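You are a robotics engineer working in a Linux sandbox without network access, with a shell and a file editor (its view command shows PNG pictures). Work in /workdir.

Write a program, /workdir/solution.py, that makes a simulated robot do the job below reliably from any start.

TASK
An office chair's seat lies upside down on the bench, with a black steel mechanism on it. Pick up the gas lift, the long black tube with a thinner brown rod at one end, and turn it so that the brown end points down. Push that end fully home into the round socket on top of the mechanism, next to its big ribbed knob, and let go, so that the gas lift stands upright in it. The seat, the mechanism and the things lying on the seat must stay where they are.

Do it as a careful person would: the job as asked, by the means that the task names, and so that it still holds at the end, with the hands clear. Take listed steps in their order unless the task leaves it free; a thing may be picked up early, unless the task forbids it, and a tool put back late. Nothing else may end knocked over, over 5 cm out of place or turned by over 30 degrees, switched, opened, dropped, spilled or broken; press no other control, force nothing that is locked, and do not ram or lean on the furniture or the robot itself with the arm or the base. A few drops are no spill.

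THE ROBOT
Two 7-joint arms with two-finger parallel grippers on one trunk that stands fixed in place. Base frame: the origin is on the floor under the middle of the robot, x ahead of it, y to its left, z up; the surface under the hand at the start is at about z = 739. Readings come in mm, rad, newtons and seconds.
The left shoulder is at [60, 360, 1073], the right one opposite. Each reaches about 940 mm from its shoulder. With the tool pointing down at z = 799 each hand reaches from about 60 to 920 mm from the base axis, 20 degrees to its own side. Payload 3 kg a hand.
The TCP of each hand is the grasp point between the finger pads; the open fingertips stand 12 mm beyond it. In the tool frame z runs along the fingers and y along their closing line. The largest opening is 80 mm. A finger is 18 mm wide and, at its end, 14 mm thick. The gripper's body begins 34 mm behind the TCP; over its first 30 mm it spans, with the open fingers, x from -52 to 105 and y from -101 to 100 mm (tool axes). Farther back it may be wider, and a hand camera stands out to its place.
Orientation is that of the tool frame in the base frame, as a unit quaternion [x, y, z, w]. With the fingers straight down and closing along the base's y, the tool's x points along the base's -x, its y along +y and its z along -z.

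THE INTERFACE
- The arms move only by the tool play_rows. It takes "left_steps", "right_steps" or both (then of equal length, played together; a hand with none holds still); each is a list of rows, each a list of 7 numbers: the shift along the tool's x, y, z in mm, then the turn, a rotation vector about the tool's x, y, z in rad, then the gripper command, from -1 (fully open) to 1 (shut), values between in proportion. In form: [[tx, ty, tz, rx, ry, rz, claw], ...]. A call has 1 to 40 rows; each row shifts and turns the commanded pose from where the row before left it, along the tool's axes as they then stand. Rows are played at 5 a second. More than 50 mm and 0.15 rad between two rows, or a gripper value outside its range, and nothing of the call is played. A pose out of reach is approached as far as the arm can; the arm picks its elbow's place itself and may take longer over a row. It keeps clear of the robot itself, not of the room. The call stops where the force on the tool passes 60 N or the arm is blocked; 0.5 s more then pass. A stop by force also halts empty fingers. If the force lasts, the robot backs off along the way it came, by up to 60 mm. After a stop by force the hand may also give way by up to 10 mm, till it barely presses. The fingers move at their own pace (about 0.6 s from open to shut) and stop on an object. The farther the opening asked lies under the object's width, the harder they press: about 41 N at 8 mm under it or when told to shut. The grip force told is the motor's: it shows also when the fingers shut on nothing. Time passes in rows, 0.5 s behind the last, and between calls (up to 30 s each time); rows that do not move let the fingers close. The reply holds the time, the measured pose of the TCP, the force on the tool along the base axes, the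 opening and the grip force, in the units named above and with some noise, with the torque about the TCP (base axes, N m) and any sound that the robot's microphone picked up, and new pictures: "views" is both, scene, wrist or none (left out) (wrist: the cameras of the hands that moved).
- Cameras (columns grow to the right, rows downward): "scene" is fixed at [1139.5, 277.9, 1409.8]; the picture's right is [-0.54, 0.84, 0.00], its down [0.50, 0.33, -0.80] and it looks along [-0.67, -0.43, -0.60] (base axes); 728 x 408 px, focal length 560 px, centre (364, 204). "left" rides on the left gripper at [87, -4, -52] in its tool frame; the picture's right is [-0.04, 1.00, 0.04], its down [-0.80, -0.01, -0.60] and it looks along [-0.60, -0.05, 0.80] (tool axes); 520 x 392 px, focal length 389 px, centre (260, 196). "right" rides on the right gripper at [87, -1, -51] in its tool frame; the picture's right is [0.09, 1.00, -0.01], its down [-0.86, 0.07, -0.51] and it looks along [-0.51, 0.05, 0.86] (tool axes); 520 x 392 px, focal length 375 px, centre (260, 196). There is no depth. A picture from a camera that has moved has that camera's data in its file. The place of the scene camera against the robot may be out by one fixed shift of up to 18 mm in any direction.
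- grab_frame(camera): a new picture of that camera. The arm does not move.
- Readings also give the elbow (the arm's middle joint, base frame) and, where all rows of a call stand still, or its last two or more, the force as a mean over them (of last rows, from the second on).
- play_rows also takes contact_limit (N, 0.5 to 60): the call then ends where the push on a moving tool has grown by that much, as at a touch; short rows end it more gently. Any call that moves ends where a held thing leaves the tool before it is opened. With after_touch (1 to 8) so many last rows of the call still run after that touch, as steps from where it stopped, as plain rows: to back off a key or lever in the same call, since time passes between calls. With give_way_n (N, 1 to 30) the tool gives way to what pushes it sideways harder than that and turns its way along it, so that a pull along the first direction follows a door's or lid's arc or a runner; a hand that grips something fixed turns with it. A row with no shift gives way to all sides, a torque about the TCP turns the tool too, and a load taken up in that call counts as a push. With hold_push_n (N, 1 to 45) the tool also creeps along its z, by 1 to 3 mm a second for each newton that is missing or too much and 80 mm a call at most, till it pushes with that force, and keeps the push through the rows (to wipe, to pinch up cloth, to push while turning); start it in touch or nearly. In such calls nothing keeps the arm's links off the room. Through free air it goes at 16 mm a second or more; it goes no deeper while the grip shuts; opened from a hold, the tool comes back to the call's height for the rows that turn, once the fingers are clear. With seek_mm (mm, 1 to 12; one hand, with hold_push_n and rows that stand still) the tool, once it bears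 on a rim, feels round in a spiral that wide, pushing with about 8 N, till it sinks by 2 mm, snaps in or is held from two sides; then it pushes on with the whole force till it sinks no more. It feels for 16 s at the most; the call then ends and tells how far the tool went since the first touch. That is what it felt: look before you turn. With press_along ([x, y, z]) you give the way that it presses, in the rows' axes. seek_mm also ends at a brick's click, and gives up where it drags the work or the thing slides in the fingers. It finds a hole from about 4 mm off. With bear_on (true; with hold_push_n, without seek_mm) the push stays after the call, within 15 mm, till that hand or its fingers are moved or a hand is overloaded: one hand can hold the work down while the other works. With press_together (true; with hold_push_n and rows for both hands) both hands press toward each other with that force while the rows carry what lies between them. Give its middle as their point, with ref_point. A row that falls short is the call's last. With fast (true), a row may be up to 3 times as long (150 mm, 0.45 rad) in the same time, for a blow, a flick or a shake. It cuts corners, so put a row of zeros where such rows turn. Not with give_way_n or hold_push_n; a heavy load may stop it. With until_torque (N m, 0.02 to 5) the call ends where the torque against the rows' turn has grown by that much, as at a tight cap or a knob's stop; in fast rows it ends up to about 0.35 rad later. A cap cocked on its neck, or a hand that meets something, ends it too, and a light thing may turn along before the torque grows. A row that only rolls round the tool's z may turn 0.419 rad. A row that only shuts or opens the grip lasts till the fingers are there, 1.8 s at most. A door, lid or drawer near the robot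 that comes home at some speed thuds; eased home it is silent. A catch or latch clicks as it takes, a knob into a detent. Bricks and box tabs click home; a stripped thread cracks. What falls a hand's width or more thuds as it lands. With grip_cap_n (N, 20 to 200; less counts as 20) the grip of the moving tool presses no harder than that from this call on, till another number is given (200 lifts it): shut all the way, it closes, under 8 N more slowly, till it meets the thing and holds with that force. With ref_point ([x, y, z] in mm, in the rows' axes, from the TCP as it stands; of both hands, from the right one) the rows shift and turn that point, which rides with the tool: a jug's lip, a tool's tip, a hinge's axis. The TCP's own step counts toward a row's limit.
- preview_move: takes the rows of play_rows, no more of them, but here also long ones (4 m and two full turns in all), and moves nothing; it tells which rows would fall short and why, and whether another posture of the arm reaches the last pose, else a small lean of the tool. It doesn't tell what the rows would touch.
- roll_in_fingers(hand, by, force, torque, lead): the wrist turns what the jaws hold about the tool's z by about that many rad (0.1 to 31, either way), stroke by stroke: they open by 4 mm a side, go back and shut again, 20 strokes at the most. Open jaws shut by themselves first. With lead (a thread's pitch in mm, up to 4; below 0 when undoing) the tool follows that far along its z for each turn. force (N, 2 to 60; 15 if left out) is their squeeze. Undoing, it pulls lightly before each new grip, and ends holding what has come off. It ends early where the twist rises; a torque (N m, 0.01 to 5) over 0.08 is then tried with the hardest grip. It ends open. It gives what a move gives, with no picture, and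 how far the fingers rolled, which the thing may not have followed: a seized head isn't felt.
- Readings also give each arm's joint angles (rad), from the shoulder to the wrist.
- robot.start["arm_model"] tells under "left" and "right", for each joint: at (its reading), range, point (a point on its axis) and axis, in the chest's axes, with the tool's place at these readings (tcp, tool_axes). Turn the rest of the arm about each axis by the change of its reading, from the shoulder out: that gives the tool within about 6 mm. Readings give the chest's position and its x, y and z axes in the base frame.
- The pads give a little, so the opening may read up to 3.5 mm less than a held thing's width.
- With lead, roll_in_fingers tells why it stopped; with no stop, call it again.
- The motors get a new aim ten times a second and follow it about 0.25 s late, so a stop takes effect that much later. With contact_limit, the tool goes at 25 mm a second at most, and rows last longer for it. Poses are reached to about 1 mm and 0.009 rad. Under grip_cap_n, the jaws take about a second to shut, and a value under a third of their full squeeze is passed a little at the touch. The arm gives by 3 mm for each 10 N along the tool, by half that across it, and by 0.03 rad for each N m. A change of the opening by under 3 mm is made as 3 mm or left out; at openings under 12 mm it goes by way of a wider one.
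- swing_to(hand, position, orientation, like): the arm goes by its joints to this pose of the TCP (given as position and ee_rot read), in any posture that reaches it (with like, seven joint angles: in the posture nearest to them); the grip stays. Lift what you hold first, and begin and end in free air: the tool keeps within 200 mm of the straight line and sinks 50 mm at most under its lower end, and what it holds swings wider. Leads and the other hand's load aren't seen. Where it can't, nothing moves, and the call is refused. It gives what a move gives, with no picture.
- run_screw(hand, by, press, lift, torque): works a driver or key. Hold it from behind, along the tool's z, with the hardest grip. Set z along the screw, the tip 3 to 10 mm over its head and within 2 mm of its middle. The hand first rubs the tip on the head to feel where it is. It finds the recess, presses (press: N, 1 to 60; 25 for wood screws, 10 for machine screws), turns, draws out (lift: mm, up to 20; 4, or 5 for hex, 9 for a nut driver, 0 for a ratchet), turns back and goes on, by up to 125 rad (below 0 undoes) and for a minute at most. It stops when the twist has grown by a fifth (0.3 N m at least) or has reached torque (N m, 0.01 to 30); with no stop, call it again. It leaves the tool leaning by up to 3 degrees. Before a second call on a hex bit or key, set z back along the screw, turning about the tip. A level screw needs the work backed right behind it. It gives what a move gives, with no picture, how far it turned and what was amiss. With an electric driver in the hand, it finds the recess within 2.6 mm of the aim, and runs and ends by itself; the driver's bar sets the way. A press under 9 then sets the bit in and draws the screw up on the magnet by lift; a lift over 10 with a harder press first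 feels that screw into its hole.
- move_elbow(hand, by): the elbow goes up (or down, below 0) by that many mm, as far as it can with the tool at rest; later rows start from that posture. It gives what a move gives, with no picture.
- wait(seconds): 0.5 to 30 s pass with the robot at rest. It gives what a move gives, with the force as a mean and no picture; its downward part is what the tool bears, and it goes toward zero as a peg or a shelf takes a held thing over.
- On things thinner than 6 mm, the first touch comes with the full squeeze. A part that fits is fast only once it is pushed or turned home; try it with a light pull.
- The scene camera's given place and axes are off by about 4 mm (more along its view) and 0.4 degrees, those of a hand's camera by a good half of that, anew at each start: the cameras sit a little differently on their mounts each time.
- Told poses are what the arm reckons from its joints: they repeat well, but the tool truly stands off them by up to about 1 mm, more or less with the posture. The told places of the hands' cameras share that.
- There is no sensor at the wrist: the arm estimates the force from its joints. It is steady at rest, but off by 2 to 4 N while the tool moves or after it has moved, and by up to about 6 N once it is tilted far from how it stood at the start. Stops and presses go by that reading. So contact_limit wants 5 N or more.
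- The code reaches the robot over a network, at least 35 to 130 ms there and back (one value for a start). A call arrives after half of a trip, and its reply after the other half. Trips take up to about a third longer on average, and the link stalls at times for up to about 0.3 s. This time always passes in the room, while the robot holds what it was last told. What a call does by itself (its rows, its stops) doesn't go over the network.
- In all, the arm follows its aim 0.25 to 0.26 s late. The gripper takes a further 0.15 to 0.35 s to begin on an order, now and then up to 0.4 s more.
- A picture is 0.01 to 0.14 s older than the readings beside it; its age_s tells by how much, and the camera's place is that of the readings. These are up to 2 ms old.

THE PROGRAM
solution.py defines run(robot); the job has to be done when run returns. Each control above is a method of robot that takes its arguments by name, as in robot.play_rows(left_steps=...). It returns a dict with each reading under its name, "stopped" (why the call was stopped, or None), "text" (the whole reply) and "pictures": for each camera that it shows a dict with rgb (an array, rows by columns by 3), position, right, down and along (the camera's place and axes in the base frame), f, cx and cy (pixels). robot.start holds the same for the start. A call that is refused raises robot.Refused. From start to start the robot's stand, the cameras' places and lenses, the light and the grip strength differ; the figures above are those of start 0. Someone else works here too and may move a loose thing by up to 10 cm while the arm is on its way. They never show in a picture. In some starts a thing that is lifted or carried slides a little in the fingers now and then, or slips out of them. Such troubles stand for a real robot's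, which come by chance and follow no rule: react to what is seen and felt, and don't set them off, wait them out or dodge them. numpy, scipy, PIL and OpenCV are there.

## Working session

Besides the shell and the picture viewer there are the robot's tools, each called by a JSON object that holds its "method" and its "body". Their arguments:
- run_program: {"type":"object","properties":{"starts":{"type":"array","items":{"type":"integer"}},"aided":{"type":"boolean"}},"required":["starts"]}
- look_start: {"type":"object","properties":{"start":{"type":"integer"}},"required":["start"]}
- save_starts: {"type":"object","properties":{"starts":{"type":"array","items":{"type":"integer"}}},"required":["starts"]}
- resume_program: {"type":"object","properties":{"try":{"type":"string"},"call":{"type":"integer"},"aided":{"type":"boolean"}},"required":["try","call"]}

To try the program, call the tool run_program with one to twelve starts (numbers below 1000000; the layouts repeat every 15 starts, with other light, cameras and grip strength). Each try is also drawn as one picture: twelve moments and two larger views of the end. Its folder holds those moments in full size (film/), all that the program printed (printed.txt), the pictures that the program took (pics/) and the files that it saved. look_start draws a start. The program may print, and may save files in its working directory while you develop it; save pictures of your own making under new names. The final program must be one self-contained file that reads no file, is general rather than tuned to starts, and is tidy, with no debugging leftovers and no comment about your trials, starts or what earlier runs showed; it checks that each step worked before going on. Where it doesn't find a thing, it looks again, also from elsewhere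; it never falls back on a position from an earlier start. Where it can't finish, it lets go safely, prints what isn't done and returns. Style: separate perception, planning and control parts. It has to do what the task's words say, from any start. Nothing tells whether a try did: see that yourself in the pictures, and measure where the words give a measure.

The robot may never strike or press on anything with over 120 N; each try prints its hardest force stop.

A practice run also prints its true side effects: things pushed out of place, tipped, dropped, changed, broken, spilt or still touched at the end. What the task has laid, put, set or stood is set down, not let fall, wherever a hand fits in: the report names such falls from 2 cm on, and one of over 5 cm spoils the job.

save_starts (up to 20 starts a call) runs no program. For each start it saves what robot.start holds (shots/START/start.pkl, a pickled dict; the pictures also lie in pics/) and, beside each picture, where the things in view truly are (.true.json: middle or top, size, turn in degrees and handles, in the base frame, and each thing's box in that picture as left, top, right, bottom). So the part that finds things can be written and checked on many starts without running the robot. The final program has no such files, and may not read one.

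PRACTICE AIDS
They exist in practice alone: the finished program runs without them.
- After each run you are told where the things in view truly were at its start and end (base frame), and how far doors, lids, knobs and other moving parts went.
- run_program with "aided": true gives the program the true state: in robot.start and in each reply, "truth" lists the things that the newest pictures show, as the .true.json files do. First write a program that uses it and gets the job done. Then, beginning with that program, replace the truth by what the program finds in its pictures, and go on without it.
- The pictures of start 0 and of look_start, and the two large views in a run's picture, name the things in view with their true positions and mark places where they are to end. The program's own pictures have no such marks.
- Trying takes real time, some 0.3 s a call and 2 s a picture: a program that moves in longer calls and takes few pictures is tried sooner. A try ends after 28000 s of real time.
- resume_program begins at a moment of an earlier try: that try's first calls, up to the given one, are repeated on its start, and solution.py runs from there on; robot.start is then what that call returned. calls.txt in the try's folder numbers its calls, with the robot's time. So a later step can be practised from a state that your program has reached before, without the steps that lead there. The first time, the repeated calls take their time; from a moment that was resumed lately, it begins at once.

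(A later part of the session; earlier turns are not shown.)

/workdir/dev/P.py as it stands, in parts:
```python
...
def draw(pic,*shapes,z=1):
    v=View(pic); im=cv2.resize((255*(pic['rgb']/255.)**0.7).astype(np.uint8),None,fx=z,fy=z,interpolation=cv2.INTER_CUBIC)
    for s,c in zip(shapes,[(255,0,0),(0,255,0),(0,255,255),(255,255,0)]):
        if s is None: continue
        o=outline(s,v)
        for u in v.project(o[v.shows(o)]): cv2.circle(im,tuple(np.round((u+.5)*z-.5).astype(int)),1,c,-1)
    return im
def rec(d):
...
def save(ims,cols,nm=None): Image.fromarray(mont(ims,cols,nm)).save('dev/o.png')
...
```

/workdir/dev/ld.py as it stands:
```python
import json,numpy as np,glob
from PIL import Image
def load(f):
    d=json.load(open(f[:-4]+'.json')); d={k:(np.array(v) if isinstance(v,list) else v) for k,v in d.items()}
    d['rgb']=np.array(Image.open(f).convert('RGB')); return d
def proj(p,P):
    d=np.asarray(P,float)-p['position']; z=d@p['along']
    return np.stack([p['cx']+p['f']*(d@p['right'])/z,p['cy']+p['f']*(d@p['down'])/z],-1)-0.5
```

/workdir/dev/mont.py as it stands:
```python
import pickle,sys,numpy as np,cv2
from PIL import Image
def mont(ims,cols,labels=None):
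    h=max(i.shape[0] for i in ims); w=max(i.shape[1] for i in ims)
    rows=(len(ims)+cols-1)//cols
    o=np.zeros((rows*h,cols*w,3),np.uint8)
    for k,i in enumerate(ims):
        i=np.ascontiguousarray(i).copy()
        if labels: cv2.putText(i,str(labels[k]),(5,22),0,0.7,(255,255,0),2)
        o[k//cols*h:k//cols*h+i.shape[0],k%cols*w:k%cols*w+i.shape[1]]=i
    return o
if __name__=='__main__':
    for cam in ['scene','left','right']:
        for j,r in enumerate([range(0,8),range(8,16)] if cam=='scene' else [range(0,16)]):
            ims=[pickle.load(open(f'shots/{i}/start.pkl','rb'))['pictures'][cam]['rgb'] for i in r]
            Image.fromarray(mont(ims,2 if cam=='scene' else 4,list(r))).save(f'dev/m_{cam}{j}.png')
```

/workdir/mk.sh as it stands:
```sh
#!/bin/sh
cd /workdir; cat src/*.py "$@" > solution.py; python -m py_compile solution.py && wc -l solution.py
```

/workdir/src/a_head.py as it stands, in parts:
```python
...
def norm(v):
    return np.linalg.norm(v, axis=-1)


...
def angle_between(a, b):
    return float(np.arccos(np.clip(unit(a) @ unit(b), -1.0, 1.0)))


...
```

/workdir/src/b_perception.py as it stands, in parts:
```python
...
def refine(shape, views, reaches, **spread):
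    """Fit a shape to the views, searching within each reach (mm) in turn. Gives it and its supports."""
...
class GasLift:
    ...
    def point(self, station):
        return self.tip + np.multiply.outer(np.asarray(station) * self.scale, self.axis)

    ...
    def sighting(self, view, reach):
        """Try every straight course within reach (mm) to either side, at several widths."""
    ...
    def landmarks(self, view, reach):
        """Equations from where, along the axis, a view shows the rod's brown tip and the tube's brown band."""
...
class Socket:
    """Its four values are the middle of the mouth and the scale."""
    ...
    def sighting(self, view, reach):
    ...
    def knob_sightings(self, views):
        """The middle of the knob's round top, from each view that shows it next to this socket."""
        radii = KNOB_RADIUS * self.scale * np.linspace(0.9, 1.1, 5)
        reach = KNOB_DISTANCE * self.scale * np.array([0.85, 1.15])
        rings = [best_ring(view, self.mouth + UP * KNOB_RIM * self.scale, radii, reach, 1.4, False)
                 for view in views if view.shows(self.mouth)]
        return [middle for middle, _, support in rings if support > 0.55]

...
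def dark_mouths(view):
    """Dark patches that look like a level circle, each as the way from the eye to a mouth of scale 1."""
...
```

```bash
cd /workdir && for s in 121 124; do echo == $s; dev/T 037_start$s "find_gas|find_sock|locate_held|TROUBLE|swing|thud|snap|stopped|raise_upright play|carry" 150 | grep -v preview | awk '!s[$0]++' | head -$([ $s = 121 ] && echo 70 || echo 16); done
```

```text
== 121
 >> find lift [817.44 -97.09 699.7 ] ax [-57.03 -5.55 0.18] k 0.994
 >> find_socket sock [788.38 205.68 818.31] k 0.974
35 raise_upright r [ 623.6 -114.6 713.6] F [-1. -0.2 -8.6] w 47.2 
36 raise_upright r [ 673.3 -127.9 848.9] F [-3.7 -3. 3. ] w 0.0 LEFT 14
!! TROUBLE the gas lift slipped out of the fingers
!! TROUBLE the arm fell short of its goal
 >> find None
 >> find lift [790.3 -34.1 705.61] ax [-56.89 -6.78 -0.87] k 0.956
 >> find_socket sock [783.08 202.8 824.25] k 0.924
!! TROUBLE the gas lift is no longer where it was seen
 >> find lift [789.99 -34.16 705.88] ax [-56.88 -6.85 -1.11] k 0.953
 >> find_socket sock [787.18 205.76 819.55] k 1.002
 >> find lift [789.7 -34.19 706.49] ax [-56.88 -6.81 -1.21] k 0.953
 >> find_socket sock [787.5 205.72 819.41] k 0.983
 >> find lift [789.65 -32.82 704.99] ax [-56.68 -8.07 2.37] k 0.982
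 >> find_socket sock [786.33 204.77 820.7 ] k 0.968
 >> find lift [ 720.17 -438.92 643.04] ax [-20.97 34.53 40.63] k 0.957
 >> find_socket sock [786.51 204.51 822.15] k 0.945
 >> find lift [788.26 -33.8 707. ] ax [-56.79 -7.6 0.81] k 0.965
 >> find_socket sock [ 883.41 -408.91 872.23] k 0.841
444 take<pick r C [597.6 -41.6 769.6] F [-0.6 -0.2 2.9] w 66.3 STOP 3
!! TROUBLE the fingers met something on their way round the tube
450 roll_clear<pick r C [599.5 -59.4 735.9] F [-1.3 -1. 1.2] w 0.0 STOP 16
 >> find lift [788.96 -17.45 704.62] ax [-56.98 -5.89 -1.18] k 0.957
 >> find_socket sock [794.65 219.36 819.5 ] k 0.994
526 take<pick r C [601.2 -42.9 754.1] F [-1.5 -2. 2.6] w 64.7 STOP 4
532 roll_clear<pick r C [599.8 -36.4 736.2] F [-0.9 -0.8 1.7] w 0.0 STOP 14
 >> find lift [793.54 -32.54 701.94] ax [-56.93 -6.5 -0.04] k 0.975
 >> find_socket sock [796.21 220.08 818.18] k 0.984
572 take<pick r C [604. -58.5 734. ] F [-0.4 -1.5 2. ] w 65.9 STOP 9
578 roll_clear<pick r C [601.7 -54.2 736. ] F [-0.4 -1.2 1.1] w 0.0 STOP 15
 >> find lift [799.99 -51.29 697.59] ax [-56.94 -6.43 0.3 ] k 0.993
 >> find_socket sock [796.35 220.32 817.76] k 0.994
621 raise_upright r [605.5 -71.2 712.9] F [-0.4 -2.4 -8.5] w 48.0 
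622 raise_upright r [ 798.8 -106.4 1050.4] F [-2.5 -3.7 -7.6] w 48.0 
 >> locate_held lift [ 800.65 -103.01 857.68] ax [ 0.21 0.34 57.3 ] k 0.980
637 carry<carry r C [ 599.5 -3.8 1048. ] F [-0.8 -4.4 -8.7] w 48.0 
 >> locate_held lift [596.79 -1.67 860.85] ax [ 0.22 0.26 57.3 ] k 0.980
660 pass_over<bring_to_socket swing r [ 429.9 -359.9 1252.8] F [-0.3 0.6 2. ] w 66.7 
662 carry<carry l C [ 796.3 221.3 1105.4] F [-0.3 -0.5 -2.4] w 47.6 
 >> locate_held lift [799.63 225.06 845.8 ] ax [-0.58 -0.9 57.29] k 0.972
672 carry<line_up l C [ 792.7 220.5 1108.8] F [-0.6 -0.3 -3.6] w 47.6 
 >> locate_held lift [792.57 220.34 848.8 ] ax [ 0.23 0.11 57.3 ] k 0.972
679 lower_into_socket l C [ 792.1 220.3 1080.8] F [-0.9 -1. 0.4] w 47.6 STOP 10
 >> locate_held lift [790.77 218.73 850.1 ] ax [ 0.35 0.11 57.3 ] k 0.971
691 push_home l {25.0} [ 793.2 218.7 1051.9] F [-3.3 -0.6 25. ] w 47.6 snap 
== 124
 >> find lift [ 914.1 -108.33 661.85] ax [-57.29 -1.11 0.54] k 0.956
 >> find_socket sock [855.54 194.04 781.16] k 0.877
36 raise_upright r [ 727.3 -110.1 681.6] F [-0.4 0.2 -9.6] w 45.5 
37 raise_upright r [ 909.5 -110.1 1003.9] F [-4.9 -2. -0.2] w 1.8 LEFT 36
!! TROUBLE the gas lift slipped out of the fingers
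 >> find None
 >> find lift [ 902.47 -125.07 658.77] ax [56.58 9.07 -0.28] k 0.960
 >> find_socket sock [855.37 194.23 779.96] k 0.880
90 choose_grip<pick swing r [ 430.3 -360.7 1253. ] F [-1. 1.2 0.6] w 65.1 
92 choose_grip<pick swing r [ 429.8 -359.9 1252.7] F [-1.6 -0.3 1. ] w 65.1 
94 choose_grip<pick swing r [ 430. -360.4 1252.6] F [-1. 0.1 0.2] w 65.1 
96 choose_grip<pick swing r [ 429.7 -359.5 1253. ] F [-1.8 -1. -1. ] w 65.1 
104 choose_grip<pick swing l [ 429.5 359.9 1253.3] F [ 0.4 2.3 -1.4] w 79.9 
106 choose_grip<pick swing l [ 429.8 360.3 1253.1] F [-1.3 2.9 -0.8] w 79.9 
108 choose_grip<pick swing l [ 429.7 360.1 1252.9] F [-0.9 0.7 -0.1] w 79.9 
110 choose_grip<pick swing l [ 430.2 360. 1253.6] F [-0.9 1.6 -0.3] w 79.9 
```

View /workdir/runs/037_start121/film.png

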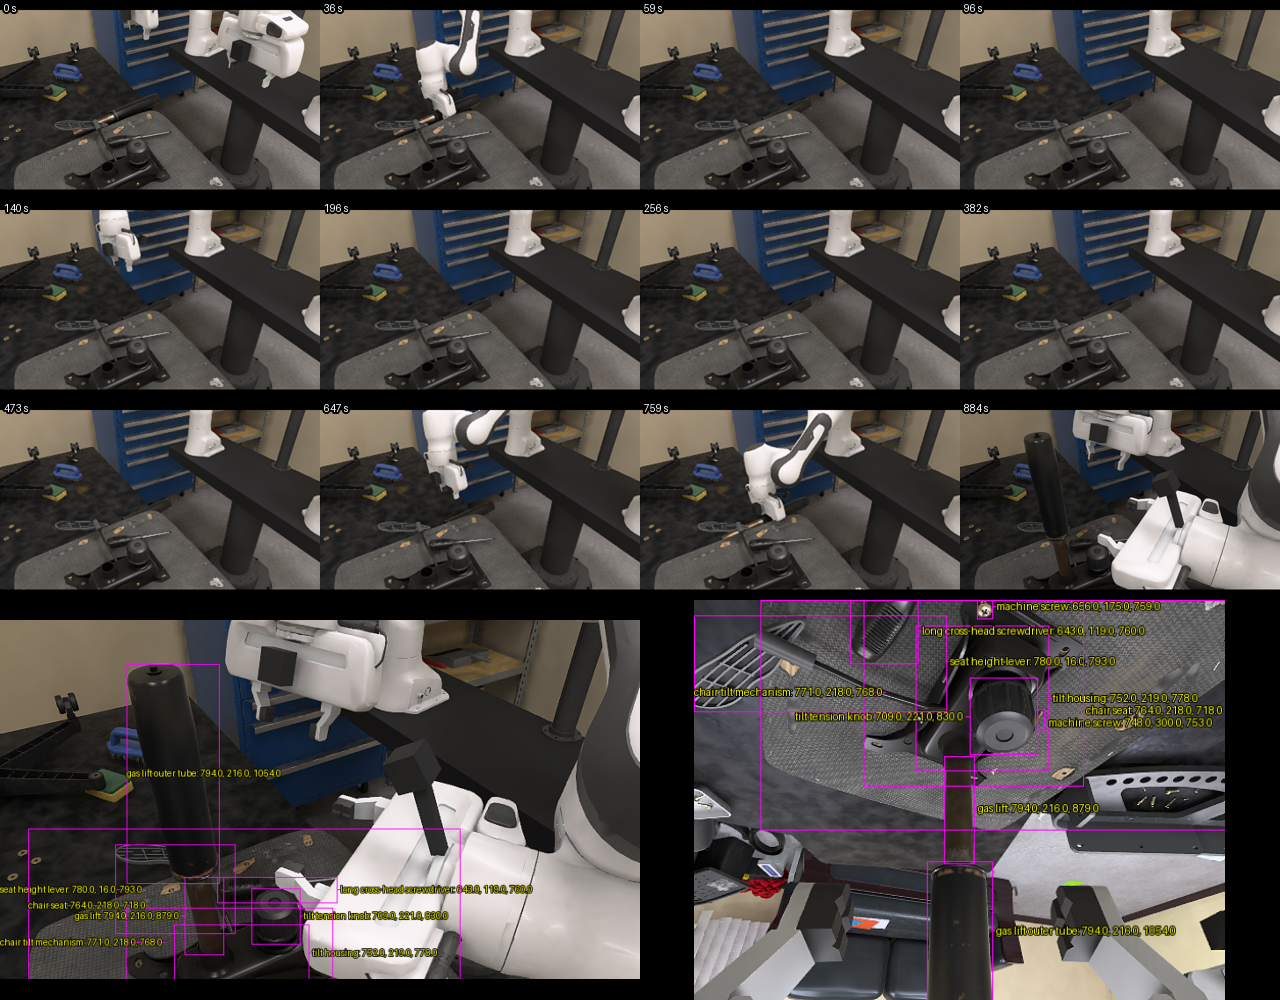

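```bash
cd /workdir && dev/S 037_start121 "^(3[3-9]|4[0-6]|44[3-9]|45[0-4]) " 150; for s in 126 139; do echo == $s; dev/T 037_start$s "find_gas|locate_held|TROUBLE|thud|snap|stopped|raise_upright play|carry|roll_clear.*hold" 130 | grep -v preview | head -40; done; grep -h "left the tool" runs/037_start12[14]/log.txt | sed 's/.*stopped/stopped/'
```

```text
33 t 36.5 take<pick r [ 622.8 -113.9 699.5] F [-2.4 -1.8 1.5] w 47.6 
35 t 37.9 raise_upright r [ 623.6 -114.6 713.6] F [-1. -0.2 -8.6] w 47.2 
36 t 41.3 raise_upright r [ 673.3 -127.9 848.9] F [-3.7 -3. 3. ] w 0.0 stopped in row 14 (right hand): the held thing left the tool; the commanded pos
37 t 42.9 clear_empty_hands wait r [ 673.2 -128.1 848.9] F [-3.2 -2.2 2.2] w 0.0 
39 t 44.1 clear_empty_hands l [ 429.6 360.2 1253.2] F [-0.3 -0.2 1. ] w 80.0 
40 t 46.1 clear_empty_hands r [ 673.2 -128.2 848.9] F [-3.2 -2.2 2.2] w 66.3 
41 t 48.4 clear_empty_hands r [ 698. -177.5 872.3] F [-2.4 -1.5 1.8] w 66.3 
42 t 50.5 clear_empty_hands r [ 757.8 -299.6 930.9] F [-2. -0.9 1.4] w 66.3 SHORT
43 t 52.1 clear_empty_hands wait r [ 757.8 -299.5 930.9] F [-2. -0.8 1.4] w 66.3 
45 t 53.3 clear_empty_hands l [ 430.5 360.6 1252.8] F [-0.6 -1.1 0.3] w 80.0 
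443 look right #121
444 t 536.5 take<pick r {'contact_limit': 8.0} [597.6 -41.6 769.6] F [-0.6 -0.2 2.9] w 66.3 stopped in row 3 (right hand): the force on the tool chang
445 t 537.7 roll_clear<pick r [597.7 -41.5 769.7] F [-0.7 0.2 2.6] w 66.3 
446 t 539.9 roll_clear<pick r [597.9 -31. 828.4] F [0.7 0.2 0.1] w 66.3 
447 t 541.0 roll_clear<pick r [597.8 -27. 848.2] F [-0.5 -0.3 0.7] w 66.3 
448 t 542.8 roll_clear<pick r [597.8 -27. 848.2] F [-0.6 -0.3 0.7] w 0.0 
449 t 544.1 roll_clear<pick r [600.9 -59.5 805.9] F [-1.6 -0.6 1.6] w 0.0 
450 t 548.1 roll_clear<pick r {'contact_limit': 8.0} [599.5 -59.4 735.9] F [-1.3 -1. 1.2] w 0.0 stopped in row 16 (right hand): the force on the tool 
451 t 551.0 roll_clear<pick r {'hold_push_n': 8.0} [595.4 -27.3 736.5] F [-2.7 -9.6 8.2] w 0.0 
452 t 552.8 roll_clear<pick r [597.8 -23.6 934.4] F [-0.6 0.6 0.4] w 0.0 
453 t 554.7 roll_clear<pick r [597.8 -23.4 933.9] F [-0.7 0.5 0.5] w 80.0 
454 t 556.3 clear_empty_hands wait r [597.8 -23.4 933.9] F [-0.7 0.5 0.5] w 80.0 
== 126
 >> find lift [ 792.28 -201.9 670.49] ax [-57.11 4.53 0.97] k 0.968
35 raise_upright r [ 603.5 -184.6 690.2] F [ 0.7 1.5 -11. ] w 45.9 
36 raise_upright r [ 623.9 -186.5 773.7] F [ 1.3 -0.2 0.9] w 0.0 LEFT 8
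!! TROUBLE the gas lift slipped out of the fingers
 >> find lift [ 789.17 -155.71 672.27] ax [-56.8 7.52 0.42] k 0.957
76 take<pick r C [ 602.6 -136.6 727.7] F [0.5 0.3 0.9] w 65.1 STOP 5
!! TROUBLE the fingers met something on their way round the tube
82 roll_clear<pick r C [ 600.4 -129.2 710.7] F [ 0.8 -0.1 0.3] w 0.0 STOP 14
83 roll_clear<pick r {8.0} [ 596.9 -165.2 709.7] F [1.2 0.8 8.9] w 0.0 
 >> find lift [ 791.44 -173.7 670.76] ax [-56.81 7.47 0.78] k 0.973
122 take<pick r C [ 601.8 -151.4 707.3] F [ 0.9 -3.6 2.2] w 65.5 STOP 8
!! TROUBLE the fingers met something on their way round the tube
128 roll_clear<pick r C [ 601.1 -148.5 710.6] F [1.2 0.7 0.5] w 0.0 STOP 14
129 roll_clear<pick r {8.0} [ 597.4 -184.1 709.1] F [0.6 1.7 5.7] w 0.0 
 >> find lift [ 790.55 -191.92 669.81] ax [-56.77 7.69 1.03] k 0.970
171 raise_upright r [ 603.3 -163.2 690.1] F [ 0.4 -0.1 -9.6] w 46.2 
172 raise_upright r [ 613.4 -166.9 748.6] F [ 0.5 1.1 -0.5] w 2.2 LEFT 5
!! TROUBLE the gas lift slipped out of the fingers
 >> find lift [ 795.6 -161.64 672.85] ax [-56.56 9.14 -0.73] k 0.954
212 take<pick r C [ 609.9 -137.6 727.5] F [-0.1 -1.4 1.8] w 65.5 STOP 4
!! TROUBLE the fingers met something on their way round the tube
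218 roll_clear<pick r C [ 609.4 -130.6 710.4] F [ 2.3 -0.4 2.3] w 0.0 STOP 14
219 roll_clear<pick r {8.0} [ 603.1 -166. 709. ] F [-0.5 1.4 7.8] w 0.0 
 >> find lift [ 795.23 -180.17 670.49] ax [-56.48 9.63 0.79] k 0.970
258 take<pick r C [ 607.8 -151.3 707.5] F [ 0.2 -2.5 0.3] w 65.9 STOP 9
!! TROUBLE the fingers met something on their way round the tube
264 roll_clear<pick r C [ 606.7 -148.1 710.7] F [ 0.7 0.5 -0.4] w 0.0 STOP 15
265 roll_clear<pick r {8.0} [ 600.9 -183.5 709.2] F [ 2. -1.3 5.6] w 0.0 
 >> find lift [ 793.28 -198.39 670.41] ax [-56.44 9.83 0.98] k 0.969
307 raise_upright r [ 605.6 -163.5 690.5] F [ 2.5 -1. -9.2] w 46.2 
308 raise_upright r [ 789.8 -195.3 1015.9] F [-0.3 -3.9 -5.1] w 46.2 
 >> locate_held lift [ 789.05 -194.63 819.71] ax [ 0.56 0.31 57.3 ] k 0.944
322 carry<carry r C [ 834.2 -35.1 1027.2] F [ 0.6 -1.7 3.7] w 47.4 thud STOP 30
323 carry<carry r [ 835.2 -35.4 1065.1] F [-2. -2.3 -8.4] w 46.2 
 >> locate_held lift [836.02 -29.4 757.45] ax [ 0.1 -0.29 57.3 ] k 0.944
336 raise_upright<carry r [ 835.4 -35.5 1080.4] F [-0.3 -0.6 -5.9] w 46.2 
337 raise_upright<carry r [ 834.5 -35.7 1136.9] F [ 2.3 -1.8 -5.9] w 46.2 
 >> locate_held lift [838.2 -31.14 826.81] ax [-0.12 0.17 57.3 ] k 0.944
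349 carry<carry r C [ 775. 112.6 1138.5] F [ 0.7 -3.4 -4.9] w 46.2 
 >> locate_held lift [777.32 117.99 833.18] ax [ 0.11 0.03 57.3 ] k 0.944
== 139
 >> find lift [ 923.31 -110.92 659.44] ax [-57.29 -0.89 0.59] k 0.975
37 raise_upright r [ 731.2 -113.5 679.4] F [ -1.7 0. -11.7] w 45.3 
38 raise_upright r [ 741.6 -112.3 739.5] F [ 1.7 1.6 -1.4] w 0.0 LEFT 6
!! TROUBLE the gas lift slipped out of the fingers
 >> find lift [921.22 -93.36 659.38] ax [-57.18 3.72 0.3 ] k 0.970
78 take<pick r C [729.2 -88.3 704. ] F [-1.2 0.7 0.2] w 66.2 STOP 7
!! TROUBLE the fingers met something on their way round the tube
84 roll_clear<pick r C [731. -81. 699.9] F [ 1.7 -0.4 -0.5] w 0.0 STOP 15
85 roll_clear<pick r {8.0} [ 729. -116.4 698.4] F [3. 3.1 5.3] w 0.0 
 >> find lift [ 921.65 -110.75 659.65] ax [-57.18 3.66 0.62] k 0.974
128 raise_upright r [729.4 -98.4 679.6] F [ 0.2 0.7 -11.1] w 46.0 
129 raise_upright r [ 746. -100.3 754.4] F [-0.8 1.1 -0.3] w 0.0 LEFT 8
!! TROUBLE the gas lift slipped out of the fingers
 >> find lift [902.19 -41.32 665.18] ax [-49.4 -29.02 -0.49] k 0.907
174 raise_upright r [ 745.9 -131.3 808.9] F [ -1.6 -0.3 -15.3] w 46.0 
176 raise_upright r [ 741.1 -135.4 1000. ] F [ -2.6 2.2 -10.3] w 46.0 
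 >> find lift [780.31 -84.04 809.37] ax [ -8.73 -14.95 54.62] k 1.014
 >> locate_held lift [768.06 -74.82 824.25] ax [ -6.5 -17.62 54.14] k 0.939
191 carry<carry r C [ 595.2 -5.5 1001.9] F [ 0.6 1.2 -9.8] w 46.0 
 >> locate_held lift [599.68 -2.17 818.06] ax [-1.15 0.38 57.29] k 0.939
215 carry<carry l C [ 869.6 170.9 1056.7] F [ 1.1 -1.7 -2.1] w 45.8 
216 carry<carry l C [ 866.9 198.4 1056.5] F [ 1.2 -1.2 -2.8] w 45.8 
 >> locate_held lift [877.62 192.3 813.66] ax [-1.03 0.41 57.29] k 0.938
226 carry<line_up l C [ 857.3 207.9 1051.4] F [ 0.4 -1.3 -1.6] w 45.8 
 >> locate_held lift [862.88 203.07 808.35] ax [ 0.17 0.14 57.3 ] k 0.940
237 push_home l {25.0} [854.9 206.5 996.6] F [-4.9 1.6 24.8] w 46.0 snap 
stopped in row 14 (right hand): the held thing left the tool; the commanded pose is now the measured one 
stopped in row 36 (right hand): the held thing left the tool; the commanded pose is now the measured one 
```

```bash
cd /workdir && python - <<'E'
import glob,re,numpy as np
for f in sorted(glob.glob('runs/0[23]*/log.txt')):
    if 'loosen' in open(f.replace('log.txt','solution.py')).read(): continue
    L=open(f).read().splitlines(); last=None; ev=None
    for i,l in enumerate(L):
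        m=re.search(r'find_gas_lift lift \[(.*?)\] ax \[(.*?)\]',l)
        if m:
            cur=(np.array(m[1].split(),float).round().astype(int),np.array(m[2].split(),float).round().astype(int))
            if ev: print(f[5:-8],'stand' if last[1][2]>50 else 'lie  ',last[0],ev,'->',*cur); ev=None
            last=cur
        if 'TROUBLE the gas lift slipped' in l:
            m=re.search(r't [\d.]+ (\S+) .*?\[(.*?)\] F',L[i-1]); ev=(m[1][:12],np.array(m[2].split(),float).round().astype(int).tolist()) if m else '?'
    if ev: print(f[5:-8],last,ev,'-> lost')
E
```

```text
027_start10 lie   [ 876 -173  660] ('raise_uprigh', [692, -177, 696]) -> [ 876 -179  659] [-57   7   1]
027_start10 lie   [ 876 -179  659] ('raise_uprigh', [691, -185, 697]) -> [ 874 -192  661] [-57   6   0]
027_start10 lie   [ 874 -192  661] ('raise_uprigh', [693, -202, 947]) -> [ 845 -236  657] [-56 -12   0]
027_start10 lie   [ 845 -236  657] ('raise_uprigh', [663, -301, 694]) -> [ 844 -251  658] [-56 -12   0]
027_start13 lie   [ 821 -240  696] ('raise_uprigh', [632, -265, 729]) -> [ 814 -186  700] [-57  -3  -1]
027_start14 stand [ 755 -274  751] ('raise_uprigh', [761, -297, 1324]) -> [ 754 -296  752] [ 1  0 57]
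030_start13 lie   [ 818 -205  697] ('raise_uprigh', [632, -235, 897]) -> [ 813 -222  698] [-57  -2  -3]
032_start103 lie   [ 785 -279  748] ('raise_uprigh', [577, -285, 868]) -> [ 787 -285  746] [-57   4   0]
032_start103 lie   [ 787 -285  746] ('raise_uprigh', [581, -292, 789]) -> [ 793 -286  745] [-57   0   0]
032_start105 stand [ 771 -284  749] ('bring_to_soc', [839, -87, 1362]) -> [824 -62 827] [ 0  0 57]
032_start107 lie   [ 819 -168  681] ('raise_uprigh', [632, -174, 718]) -> [ 698 -477  637] [-1 48 31]
033_start100 lie   [ 878 -182  659] ('raise_uprigh', [689, -182, 1004]) -> [ 771 -148  713] [-25  51   5]
033_start101 lie   [826 -30 673] ('raise_uprigh', [645, -81, 802]) -> [815  30 673] [-57  -9  -1]
033_start107 lie   [ 819 -168  681] ('carry<carry', [684, -132, 1107]) -> [ 689 -126  667] [ 0  0 57]
033_start111 lie   [ 795 -198  676] ('raise_uprigh', [609, -205, 900]) -> [ 792 -192  674] [-56  11   0]
033_start112 (array([ 789, -136,  729]), array([-57,  -2,   0])) ('raise_uprigh', [591, -165, 1073]) -> lost
034_start101 lie   [830 -29 669] ('raise_uprigh', [650, -63, 730]) -> [816  34 671] [-57  -9  -2]
034_start101 lie   [820  -1 673] ('carry<carry', [838, 158, 1109]) -> [836 152 722] [ 0  0 57]
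034_start112 lie   [ 789 -136  728] ('carry<carry', [808, 30, 1177]) -> [811  34 784] [ 0  0 57]
036_start116 stand [ 778 -103  750] ('raise_uprigh', [784, -108, 1216]) -> [ 772 -107  752] [ 0  0 57]
037_start121 lie   [817 -97 700] ('raise_uprigh', [673, -128, 849]) -> [790 -34 706] [-57  -7  -1]
037_start124 lie   [ 914 -108  662] ('raise_uprigh', [910, -110, 1004]) -> [ 902 -125  659] [57  9  0]
037_start126 lie   [ 792 -202  670] ('raise_uprigh', [624, -186, 774]) -> [ 789 -156  672] [-57   8   0]
037_start126 lie   [ 791 -192  670] ('raise_uprigh', [613, -167, 749]) -> [ 796 -162  673] [-57   9  -1]
037_start139 lie   [ 923 -111  659] ('raise_uprigh', [742, -112, 740]) -> [921 -93 659] [-57   4   0]
037_start139 lie   [ 922 -111  660] ('raise_uprigh', [746, -100, 754]) -> [902 -41 665] [-49 -29   0]
```

```bash
cd /workdir && cat > dev/h1.py <<'E'
import sys; sys.path.insert(0,'dev')
from P import *
R=rec('runs/037_start121'); ims=[]
F=[r for r in R if r[0]=='follow_gas_lift']
for n,(lift,st,v),r in F:
    free,s=refine(lift,[v],(16.,8.),station=st,turn=.03,rescale=.01)
    print(v.n,lift.tip.round(),'d',norm(v.eye-lift.point(st)).round(),'sup',s,'move',(free.point(st)-lift.point(st)).round(),len(free.landmarks(v,15.)),r is not None)
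bad=[r for r in F if r[2] is None]
ims=[draw(bad[0][1][2].pic,bad[0][1][0])]
r=[r for r in R if r[0]=='find_socket' and r[2] is not None and r[2].mouth[1]<0][0]; S=r[2]; views=r[1][0]
sup=np.array([S.sighting(v,4.).support for v in views]); print(len(views),sup, S.knob_sightings(views))
ims+=[draw(views[i].pic,S) for i in np.argsort(-sup)[:1]]
r=[r for r in R if r[0]=='find_gas_lift' and r[2] is not None and r[2].tip[1]<-400][0]; S=r[2]; views=r[1][0]
sup=np.array([S.sighting(v,4.).support for v in views]); print(len(views),sup)
ims+=[draw(views[i].pic,S) for i in np.argsort(-sup)[:1]]
T=bad[0][1][0]; sup=np.array([T.sighting(v,6.).support for v in views]); print(sup); ims+=[draw(views[np.argmax(sup)].pic,T)]
save(ims,2)
E
python dev/h1.py
```

```text
8 [817. -97. 700.] d 288.0 sup [0.82] move [ 4.  2. -3.] 2 True
9 [818. -94. 699.] d 204.0 sup [0.82] move [ 3.  1. -4.] 2 True
10 [819. -96. 699.] d 149.0 sup [0.78] move [ 6.  2. -5.] 1 True
29 [790. -34. 706.] d 288.0 sup [0.59] move [1. 3. 1.] 2 False
48 [790. -34. 706.] d 289.0 sup [0.59] move [ 7.  7. -9.] 2 False
67 [790. -34. 706.] d 288.0 sup [0.6] move [ 2.  3. -1.] 2 False
86 [790. -33. 705.] d 288.0 sup [0.62] move [ 4.  4. -5.] 2 True
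87 [790. -31. 705.] d 205.0 sup [0.57] move [-2.  3. -0.] 2 False
100 [ 720. -439.  643.] d 288.0 sup [0.] move [-0. -0. -0.] 1 False
119 [788. -34. 707.] d 289.0 sup [0.75] move [ 2.  6. -4.] 2 True
120 [788. -30. 706.] d 204.0 sup [0.71] move [-2.  2. -0.] 2 True
121 [787. -31. 704.] d 148.0 sup [0.73] move [ 2. -0. -6.] 1 True
140 [789. -17. 705.] d 288.0 sup [0.62] move [2. 2. 0.] 2 True
141 [790. -15. 705.] d 204.0 sup [0.68] move [ 2.  1. -2.] 2 True
142 [790. -15. 704.] d 149.0 sup [0.67] move [-1.  0. -0.] 1 True
149 [794. -33. 702.] d 289.0 sup [0.81] move [ 3.  1. -2.] 2 True
150 [795. -33. 702.] d 204.0 sup [0.8] move [ 2.  1. -3.] 2 True
151 [794. -32. 701.] d 149.0 sup [0.84] move [ 2.  1. -3.] 1 True
158 [800. -51. 698.] d 289.0 sup [0.84] move [ 4.  3. -5.] 2 True
159 [801. -50. 698.] d 204.0 sup [0.88] move [ 3.  1. -3.] 2 True
160 [801. -49. 698.] d 149.0 sup [0.87] move [ 4.  1. -4.] 1 True
166 [597.  -2. 861.] d 263.0 sup [0.82] move [ 0. -1. -0.] 2 True
167 [597.  -2. 861.] d 189.0 sup [0.9] move [ 1. -1. -2.] 1 True
168 [597.  -2. 861.] d 142.0 sup [0.89] move [ 1. -3.  0.] 0 True
18 [0.81 0.35 0.29 0.58 0.3  0.41 0.   0.   0.   0.   0.   0.   0.75 0.43 0.36 0.   0.   0.  ] [array([ 891.81, -474.71,  894.11]), array([ 894.61, -343.11,  894.11]), array([ 891.81, -488.71,  894.11])]
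12 [0.   0.1  0.33 0.38 0.51 0.07 0.   0.08 0.26 0.34 0.71 0.15]
[0.56 0.45 0.47 0.63 0.46 0.   0.62 0.46 0.52 0.57 0.47 0.  ]
```

View /workdir/dev/o.png

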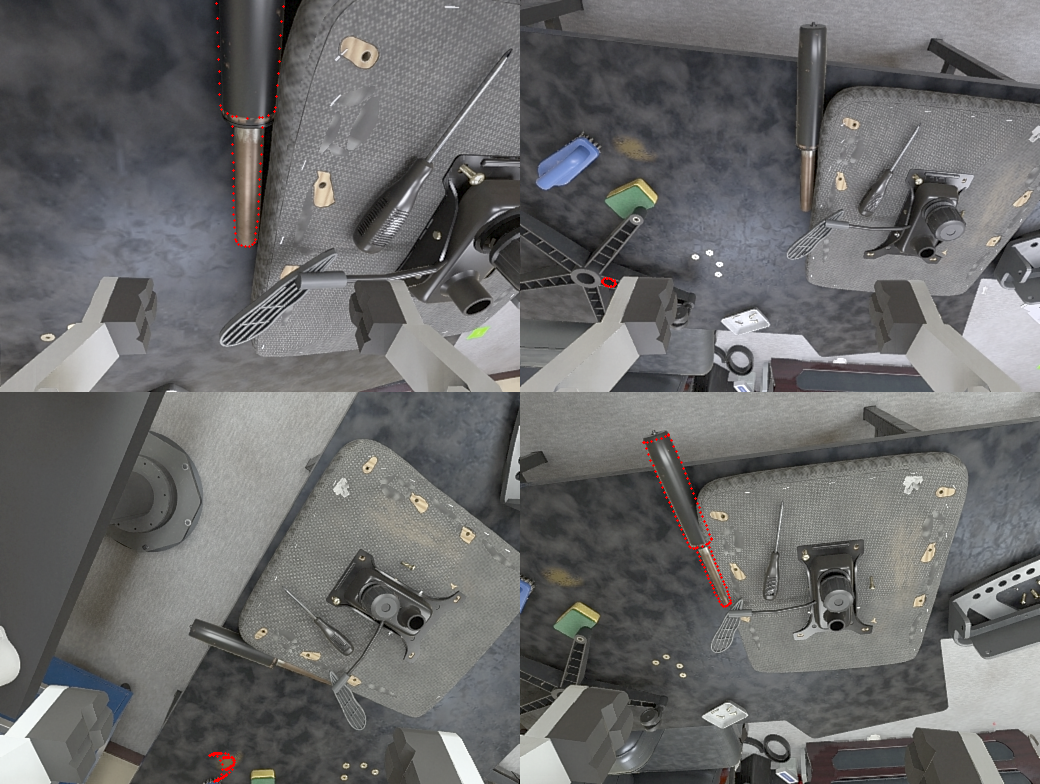

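```bash
cd /workdir && dev/S 037_start139 "^17[0-5] " 250; cat dev/g7.py; cat > dev/h2.py <<'E'
import sys,os; sys.path.insert(0,'dev')
from P import *
cv2.setNumThreads(1)
from multiprocessing import Pool
def cands(views, lowest):
    tried,out = [],[]
    for (first, mouths_a), (second, mouths_b) in combinations([(v, dark_mouths(v)) for v in views], 2):
        for a, b in product(mouths_a, mouths_b):
            scales = np.linalg.lstsq(np.column_stack([a, -b]), second.eye - first.eye, rcond=None)[0]
            mouth = first.eye + a * scales[0]
            if norm(second.eye + b * scales[1] - mouth) > 12.0 or np.abs(scales - 1.0).max() > 0.25 or mouth[2] < lowest \
                    or angle_between(a, b) < 0.12 or any(norm(mouth - other) < 20.0 for other in tried):
                continue
            tried.append(mouth)
            socket, supports = refine(Socket(mouth, float(scales.mean())), views, (14.0, 8.0))
            knobs = np.array(socket.knob_sightings([view for view, support in zip(views, supports) if support > Socket.SEEN]))
            agree=(norm(knobs-np.median(knobs,axis=0))<15).sum() if len(knobs) else 0
            out.append((socket.mouth,supports,len(knobs),agree))
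    return out
def one(d):
    try: R=[r for r in rec(d) if r[0]=='find_socket' and len(r[1][0])>5]
    except Exception: return []
    return [(d,len(r[1][0]),R[0][2].mouth,cands(*r[1])) for r in (R if '037_start121' in d else R[:2]) if R[0][2] is not None]
if __name__=='__main__':
    ds=[f[:-8] for f in sorted(glob.glob('runs/03[23467]*/rec.pkl'))]
    with Pool(2) as p: O=sum(p.map(one,ds,1),[])
    pickle.dump(O,open('/tmp/h2.pkl','wb'))
    tr=[]
    for d,n,m,C in O:
        T=[c for c in C if norm(c[0]-m)<30]; Fa=[c for c in C if norm(c[0]-m)>=30 and (c[2]>1 or np.sum(c[1]**4)>0.8)]
        f=lambda c:f'{np.sum(c[1]**4):.2f} top {np.sort(c[1])[::-1][:3]} knobs {c[2]}/{c[3]}'
        b=max(T,key=lambda c:np.sum(c[1]**4)) if T else None
        if b: tr.append((np.sum(b[1]**4),np.sort(b[1])[-2],b[3]))
        if Fa or not T: print(d[5:],n,'TRUE',b and f(b),'FALSE',[str(c[0].round())+f(c) for c in Fa])
    print(len(O),np.percentile(tr,[0,5,50],axis=0))
E
time python dev/h2.py
```

```text
170 t 203.2 take<pick r [ 747.3 -130.7 669.5] F [-2.1 2.7 1.2] w 45.8 
171 preview raise_upright right hand would fall short: row 3, 4, 5, 6, 7, 8, 9, 10, 11, 12, 13, 14 (row 3: the arm is stretched; short by 7.0 mm and 0.052 rad; another posture of the arm reaches the last pose)
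172 preview raise_upright right hand would fall short: row 3, 4, 5, 6, 7, 8, 9, 10, 11, 12, 13, 14 (row 3: the arm is stretched; short by 7.0 mm and 0.07 rad; another posture of the arm reaches the last pose)
173 preview raise_upright right hand would fall short: row 3, 4, 5, 6, 7, 8, 9, 10, 11, 12, 13, 14 (row 3: the arm is stretched; short by 9.0 mm and 0.087 rad; another posture of the arm reaches the last pose)
174 t 205.6 raise_upright r [ 745.9 -131.3 808.9] F [ -1.6 -0.3 -15.3] w 46.0 
import sys,os; sys.path.insert(0,'dev')
from P import *
cv2.setNumThreads(1)
from multiprocessing import Pool
def one(a):
    d,k=a
    try: R=[r for r in rec(d) if r[0]=='find_gas_lift' and len(r[1][0])>=6]; views=sum((R[i][1][0] for i in np.atleast_1d(k)),[]); old=R[np.atleast_1d(k)[-1]][2]
    except Exception: return ''
    t=time.time(); L=find_gas_lift(views,.7 if len(views)<18 else .57)
    if L and old and L.gap(old)<25: return f'ok({L.gap(old):.0f})'
    return f'\n{d[5:]}:{k} {L and (L.tip.round(),(L.axis*57).round())} old {old and old.tip.round()} {time.time()-t:.0f}s\n'
if __name__=='__main__':
    A=[('runs/035_start'+s,k) for s,k in [('117',1),('118',1),('110',1),('110',4),('104',4),('104',5),('104',[1,2,3])]]+[('runs/034_start101',k) for k in (2,[2,3],[2,3,4],5,7)]+[('runs/033_start100',1),('runs/034_start112',1),('runs/030_start13',1)]
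    A+=[(d,0) for d in sorted(glob.glob('runs/032_*')+glob.glob('runs/033_start10[89]')+glob.glob('runs/027_*'))]
    with Pool(2) as p:
        for o in p.imap(one,A): print(o,end=' ')
032_start106 6 TRUE 4.71 top [0.96 0.96 0.94] knobs 6/6 FALSE ['[ 956. -485.  727.]2.38 top [0.85 0.83 0.83] knobs 1/1']
032_start107 6 TRUE 4.54 top [0.95 0.95 0.95] knobs 6/6 FALSE ['[ 947. -519.  709.]2.00 top [0.85 0.82 0.82] knobs 4/4', '[ 868. -473.  781.]0.93 top [0.82 0.82 0.38] knobs 1/1', '[ 920. -499.  709.]2.10 top [0.84 0.82 0.81] knobs 2/2']
033_start100 6 TRUE 4.60 top [0.96 0.95 0.94] knobs 6/6 FALSE ['[ 804. -465.  887.]1.10 top [0.9  0.82 0.28] knobs 0/0', '[ 964. -551.  680.]1.73 top [0.84 0.82 0.82] knobs 2/2']
033_start100 6 TRUE 4.62 top [0.96 0.95 0.94] knobs 6/6 FALSE ['[ 854. -498.  849.]1.13 top [0.9  0.81 0.47] knobs 0/0']
033_start101 6 TRUE 4.37 top [0.95 0.94 0.92] knobs 6/6 FALSE ['[ 974. -347.  701.]2.54 top [0.87 0.86 0.85] knobs 0/0', '[1002. -363.  701.]2.38 top [0.88 0.87 0.85] knobs 6/6', '[1030. -379.  701.]2.22 top [0.88 0.85 0.83] knobs 0/0']
033_start107 6 TRUE 4.54 top [0.95 0.95 0.95] knobs 6/6 FALSE ['[ 973. -539.  708.]1.80 top [0.83 0.8  0.79] knobs 0/0', '[ 920. -499.  709.]1.91 top [0.84 0.81 0.81] knobs 2/2']
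033_start107 6 TRUE 4.59 top [0.95 0.95 0.95] knobs 6/6 FALSE ['[ 947. -519.  708.]1.82 top [0.84 0.83 0.81] knobs 3/3']
034_start100 6 TRUE 4.59 top [0.96 0.95 0.94] knobs 6/6 FALSE ['[ 804. -465.  887.]1.10 top [0.9  0.82 0.28] knobs 0/0', '[ 964. -551.  679.]1.79 top [0.84 0.82 0.82] knobs 2/2', '[ 963. -549.  686.]1.80 top [0.84 0.82 0.82] knobs 2/2']
034_start101 6 TRUE 4.29 top [0.95 0.94 0.91] knobs 6/6 FALSE ['[ 975. -348.  700.]2.38 top [0.88 0.87 0.85] knobs 0/0', '[1033. -381.  699.]2.01 top [0.87 0.85 0.83] knobs 0/0']
034_start101 6 TRUE 4.32 top [0.95 0.94 0.91] knobs 6/6 FALSE ['[ 937. -469.  787.]0.96 top [0.83 0.82 0.35] knobs 1/1']
036_start115 6 TRUE 4.34 top [0.96 0.95 0.94] knobs 6/5 FALSE ['[ 855. -496.  849.]1.14 top [0.89 0.8  0.58] knobs 0/0', '[ 964. -548.  684.]1.97 top [0.84 0.82 0.79] knobs 4/4']
037_start121 18 TRUE 9.14 top [0.96 0.95 0.95] knobs 13/13 FALSE ['[ 926. -461.  732.]4.46 top [0.88 0.84 0.84] knobs 1/1', '[ 893. -454.  808.]2.08 top [0.84 0.83 0.8 ] knobs 3/2', '[ 982. -502.  731.]3.70 top [0.87 0.83 0.82] knobs 0/0', '[ 833. -422.  855.]1.90 top [0.84 0.82 0.79] knobs 0/0']
037_start121 18 TRUE 9.13 top [0.96 0.95 0.95] knobs 13/13 FALSE ['[ 982. -502.  731.]3.37 top [0.86 0.83 0.82] knobs 0/0', '[ 846. -442.  891.]2.22 top [0.91 0.9  0.82] knobs 0/0']
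037_start121 18 TRUE 9.30 top [0.96 0.96 0.95] knobs 13/13 FALSE ['[ 846. -441.  891.]2.20 top [0.91 0.9  0.82] knobs 0/0', '[ 883. -409.  872.]1.43 top [0.82 0.81 0.71] knobs 2/0', '[ 956. -482.  730.]4.41 top [0.87 0.85 0.84] knobs 6/4', '[1074. -507.  728.]3.50 top [0.87 0.85 0.83] knobs 0/0']
037_start121 18 TRUE 9.86 top [0.96 0.96 0.96] knobs 12/12 FALSE ['[ 955. -482.  731.]3.92 top [0.88 0.84 0.84] knobs 7/6', '[ 887. -446.  788.]1.77 top [0.84 0.82 0.81] knobs 3/2']
037_start121 6 TRUE 4.59 top [0.96 0.96 0.93] knobs 6/6 FALSE ['[ 924. -459.  733.]2.18 top [0.85 0.82 0.82] knobs 1/1']
037_start124 12 TRUE 5.91 top [0.94 0.94 0.93] knobs 9/9 FALSE ['[1071. -453.  690.]1.17 top [0.82 0.79 0.67] knobs 2/2']
037_start126 6 TRUE 4.61 top [0.95 0.95 0.95] knobs 6/6 FALSE ['[ 907. -559.  697.]1.24 top [0.8  0.79 0.7 ] knobs 3/3']
037_start130 6 TRUE 4.62 top [0.96 0.96 0.95] knobs 6/6 FALSE ['[913. 482. 778.]3.86 top [0.95 0.95 0.94] knobs 0/0']
037_start137 6 TRUE 4.11 top [0.93 0.93 0.93] knobs 6/5 FALSE ['[ 917. -500.  713.]1.72 top [0.84 0.81 0.79] knobs 2/2', '[ 943. -520.  714.]1.20 top [0.82 0.79 0.72] knobs 3/3', '[ 868. -475.  782.]0.81 top [0.81 0.79 0.24] knobs 1/1', '[ 915. -499.  715.]1.72 top [0.84 0.81 0.79] knobs 1/1']
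037_start139 6 TRUE 4.67 top [0.96 0.96 0.95] knobs 6/6 FALSE ['[1040. -431.  829.]1.15 top [0.84 0.82 0.65] knobs 1/1']
62 [[3.83 0.93 5.  ]
 [4.13 0.94 5.  ]
 [4.59 0.95 6.  ]]
real	1m27.971s
user	2m42.338s
sys	0m6.314s
```

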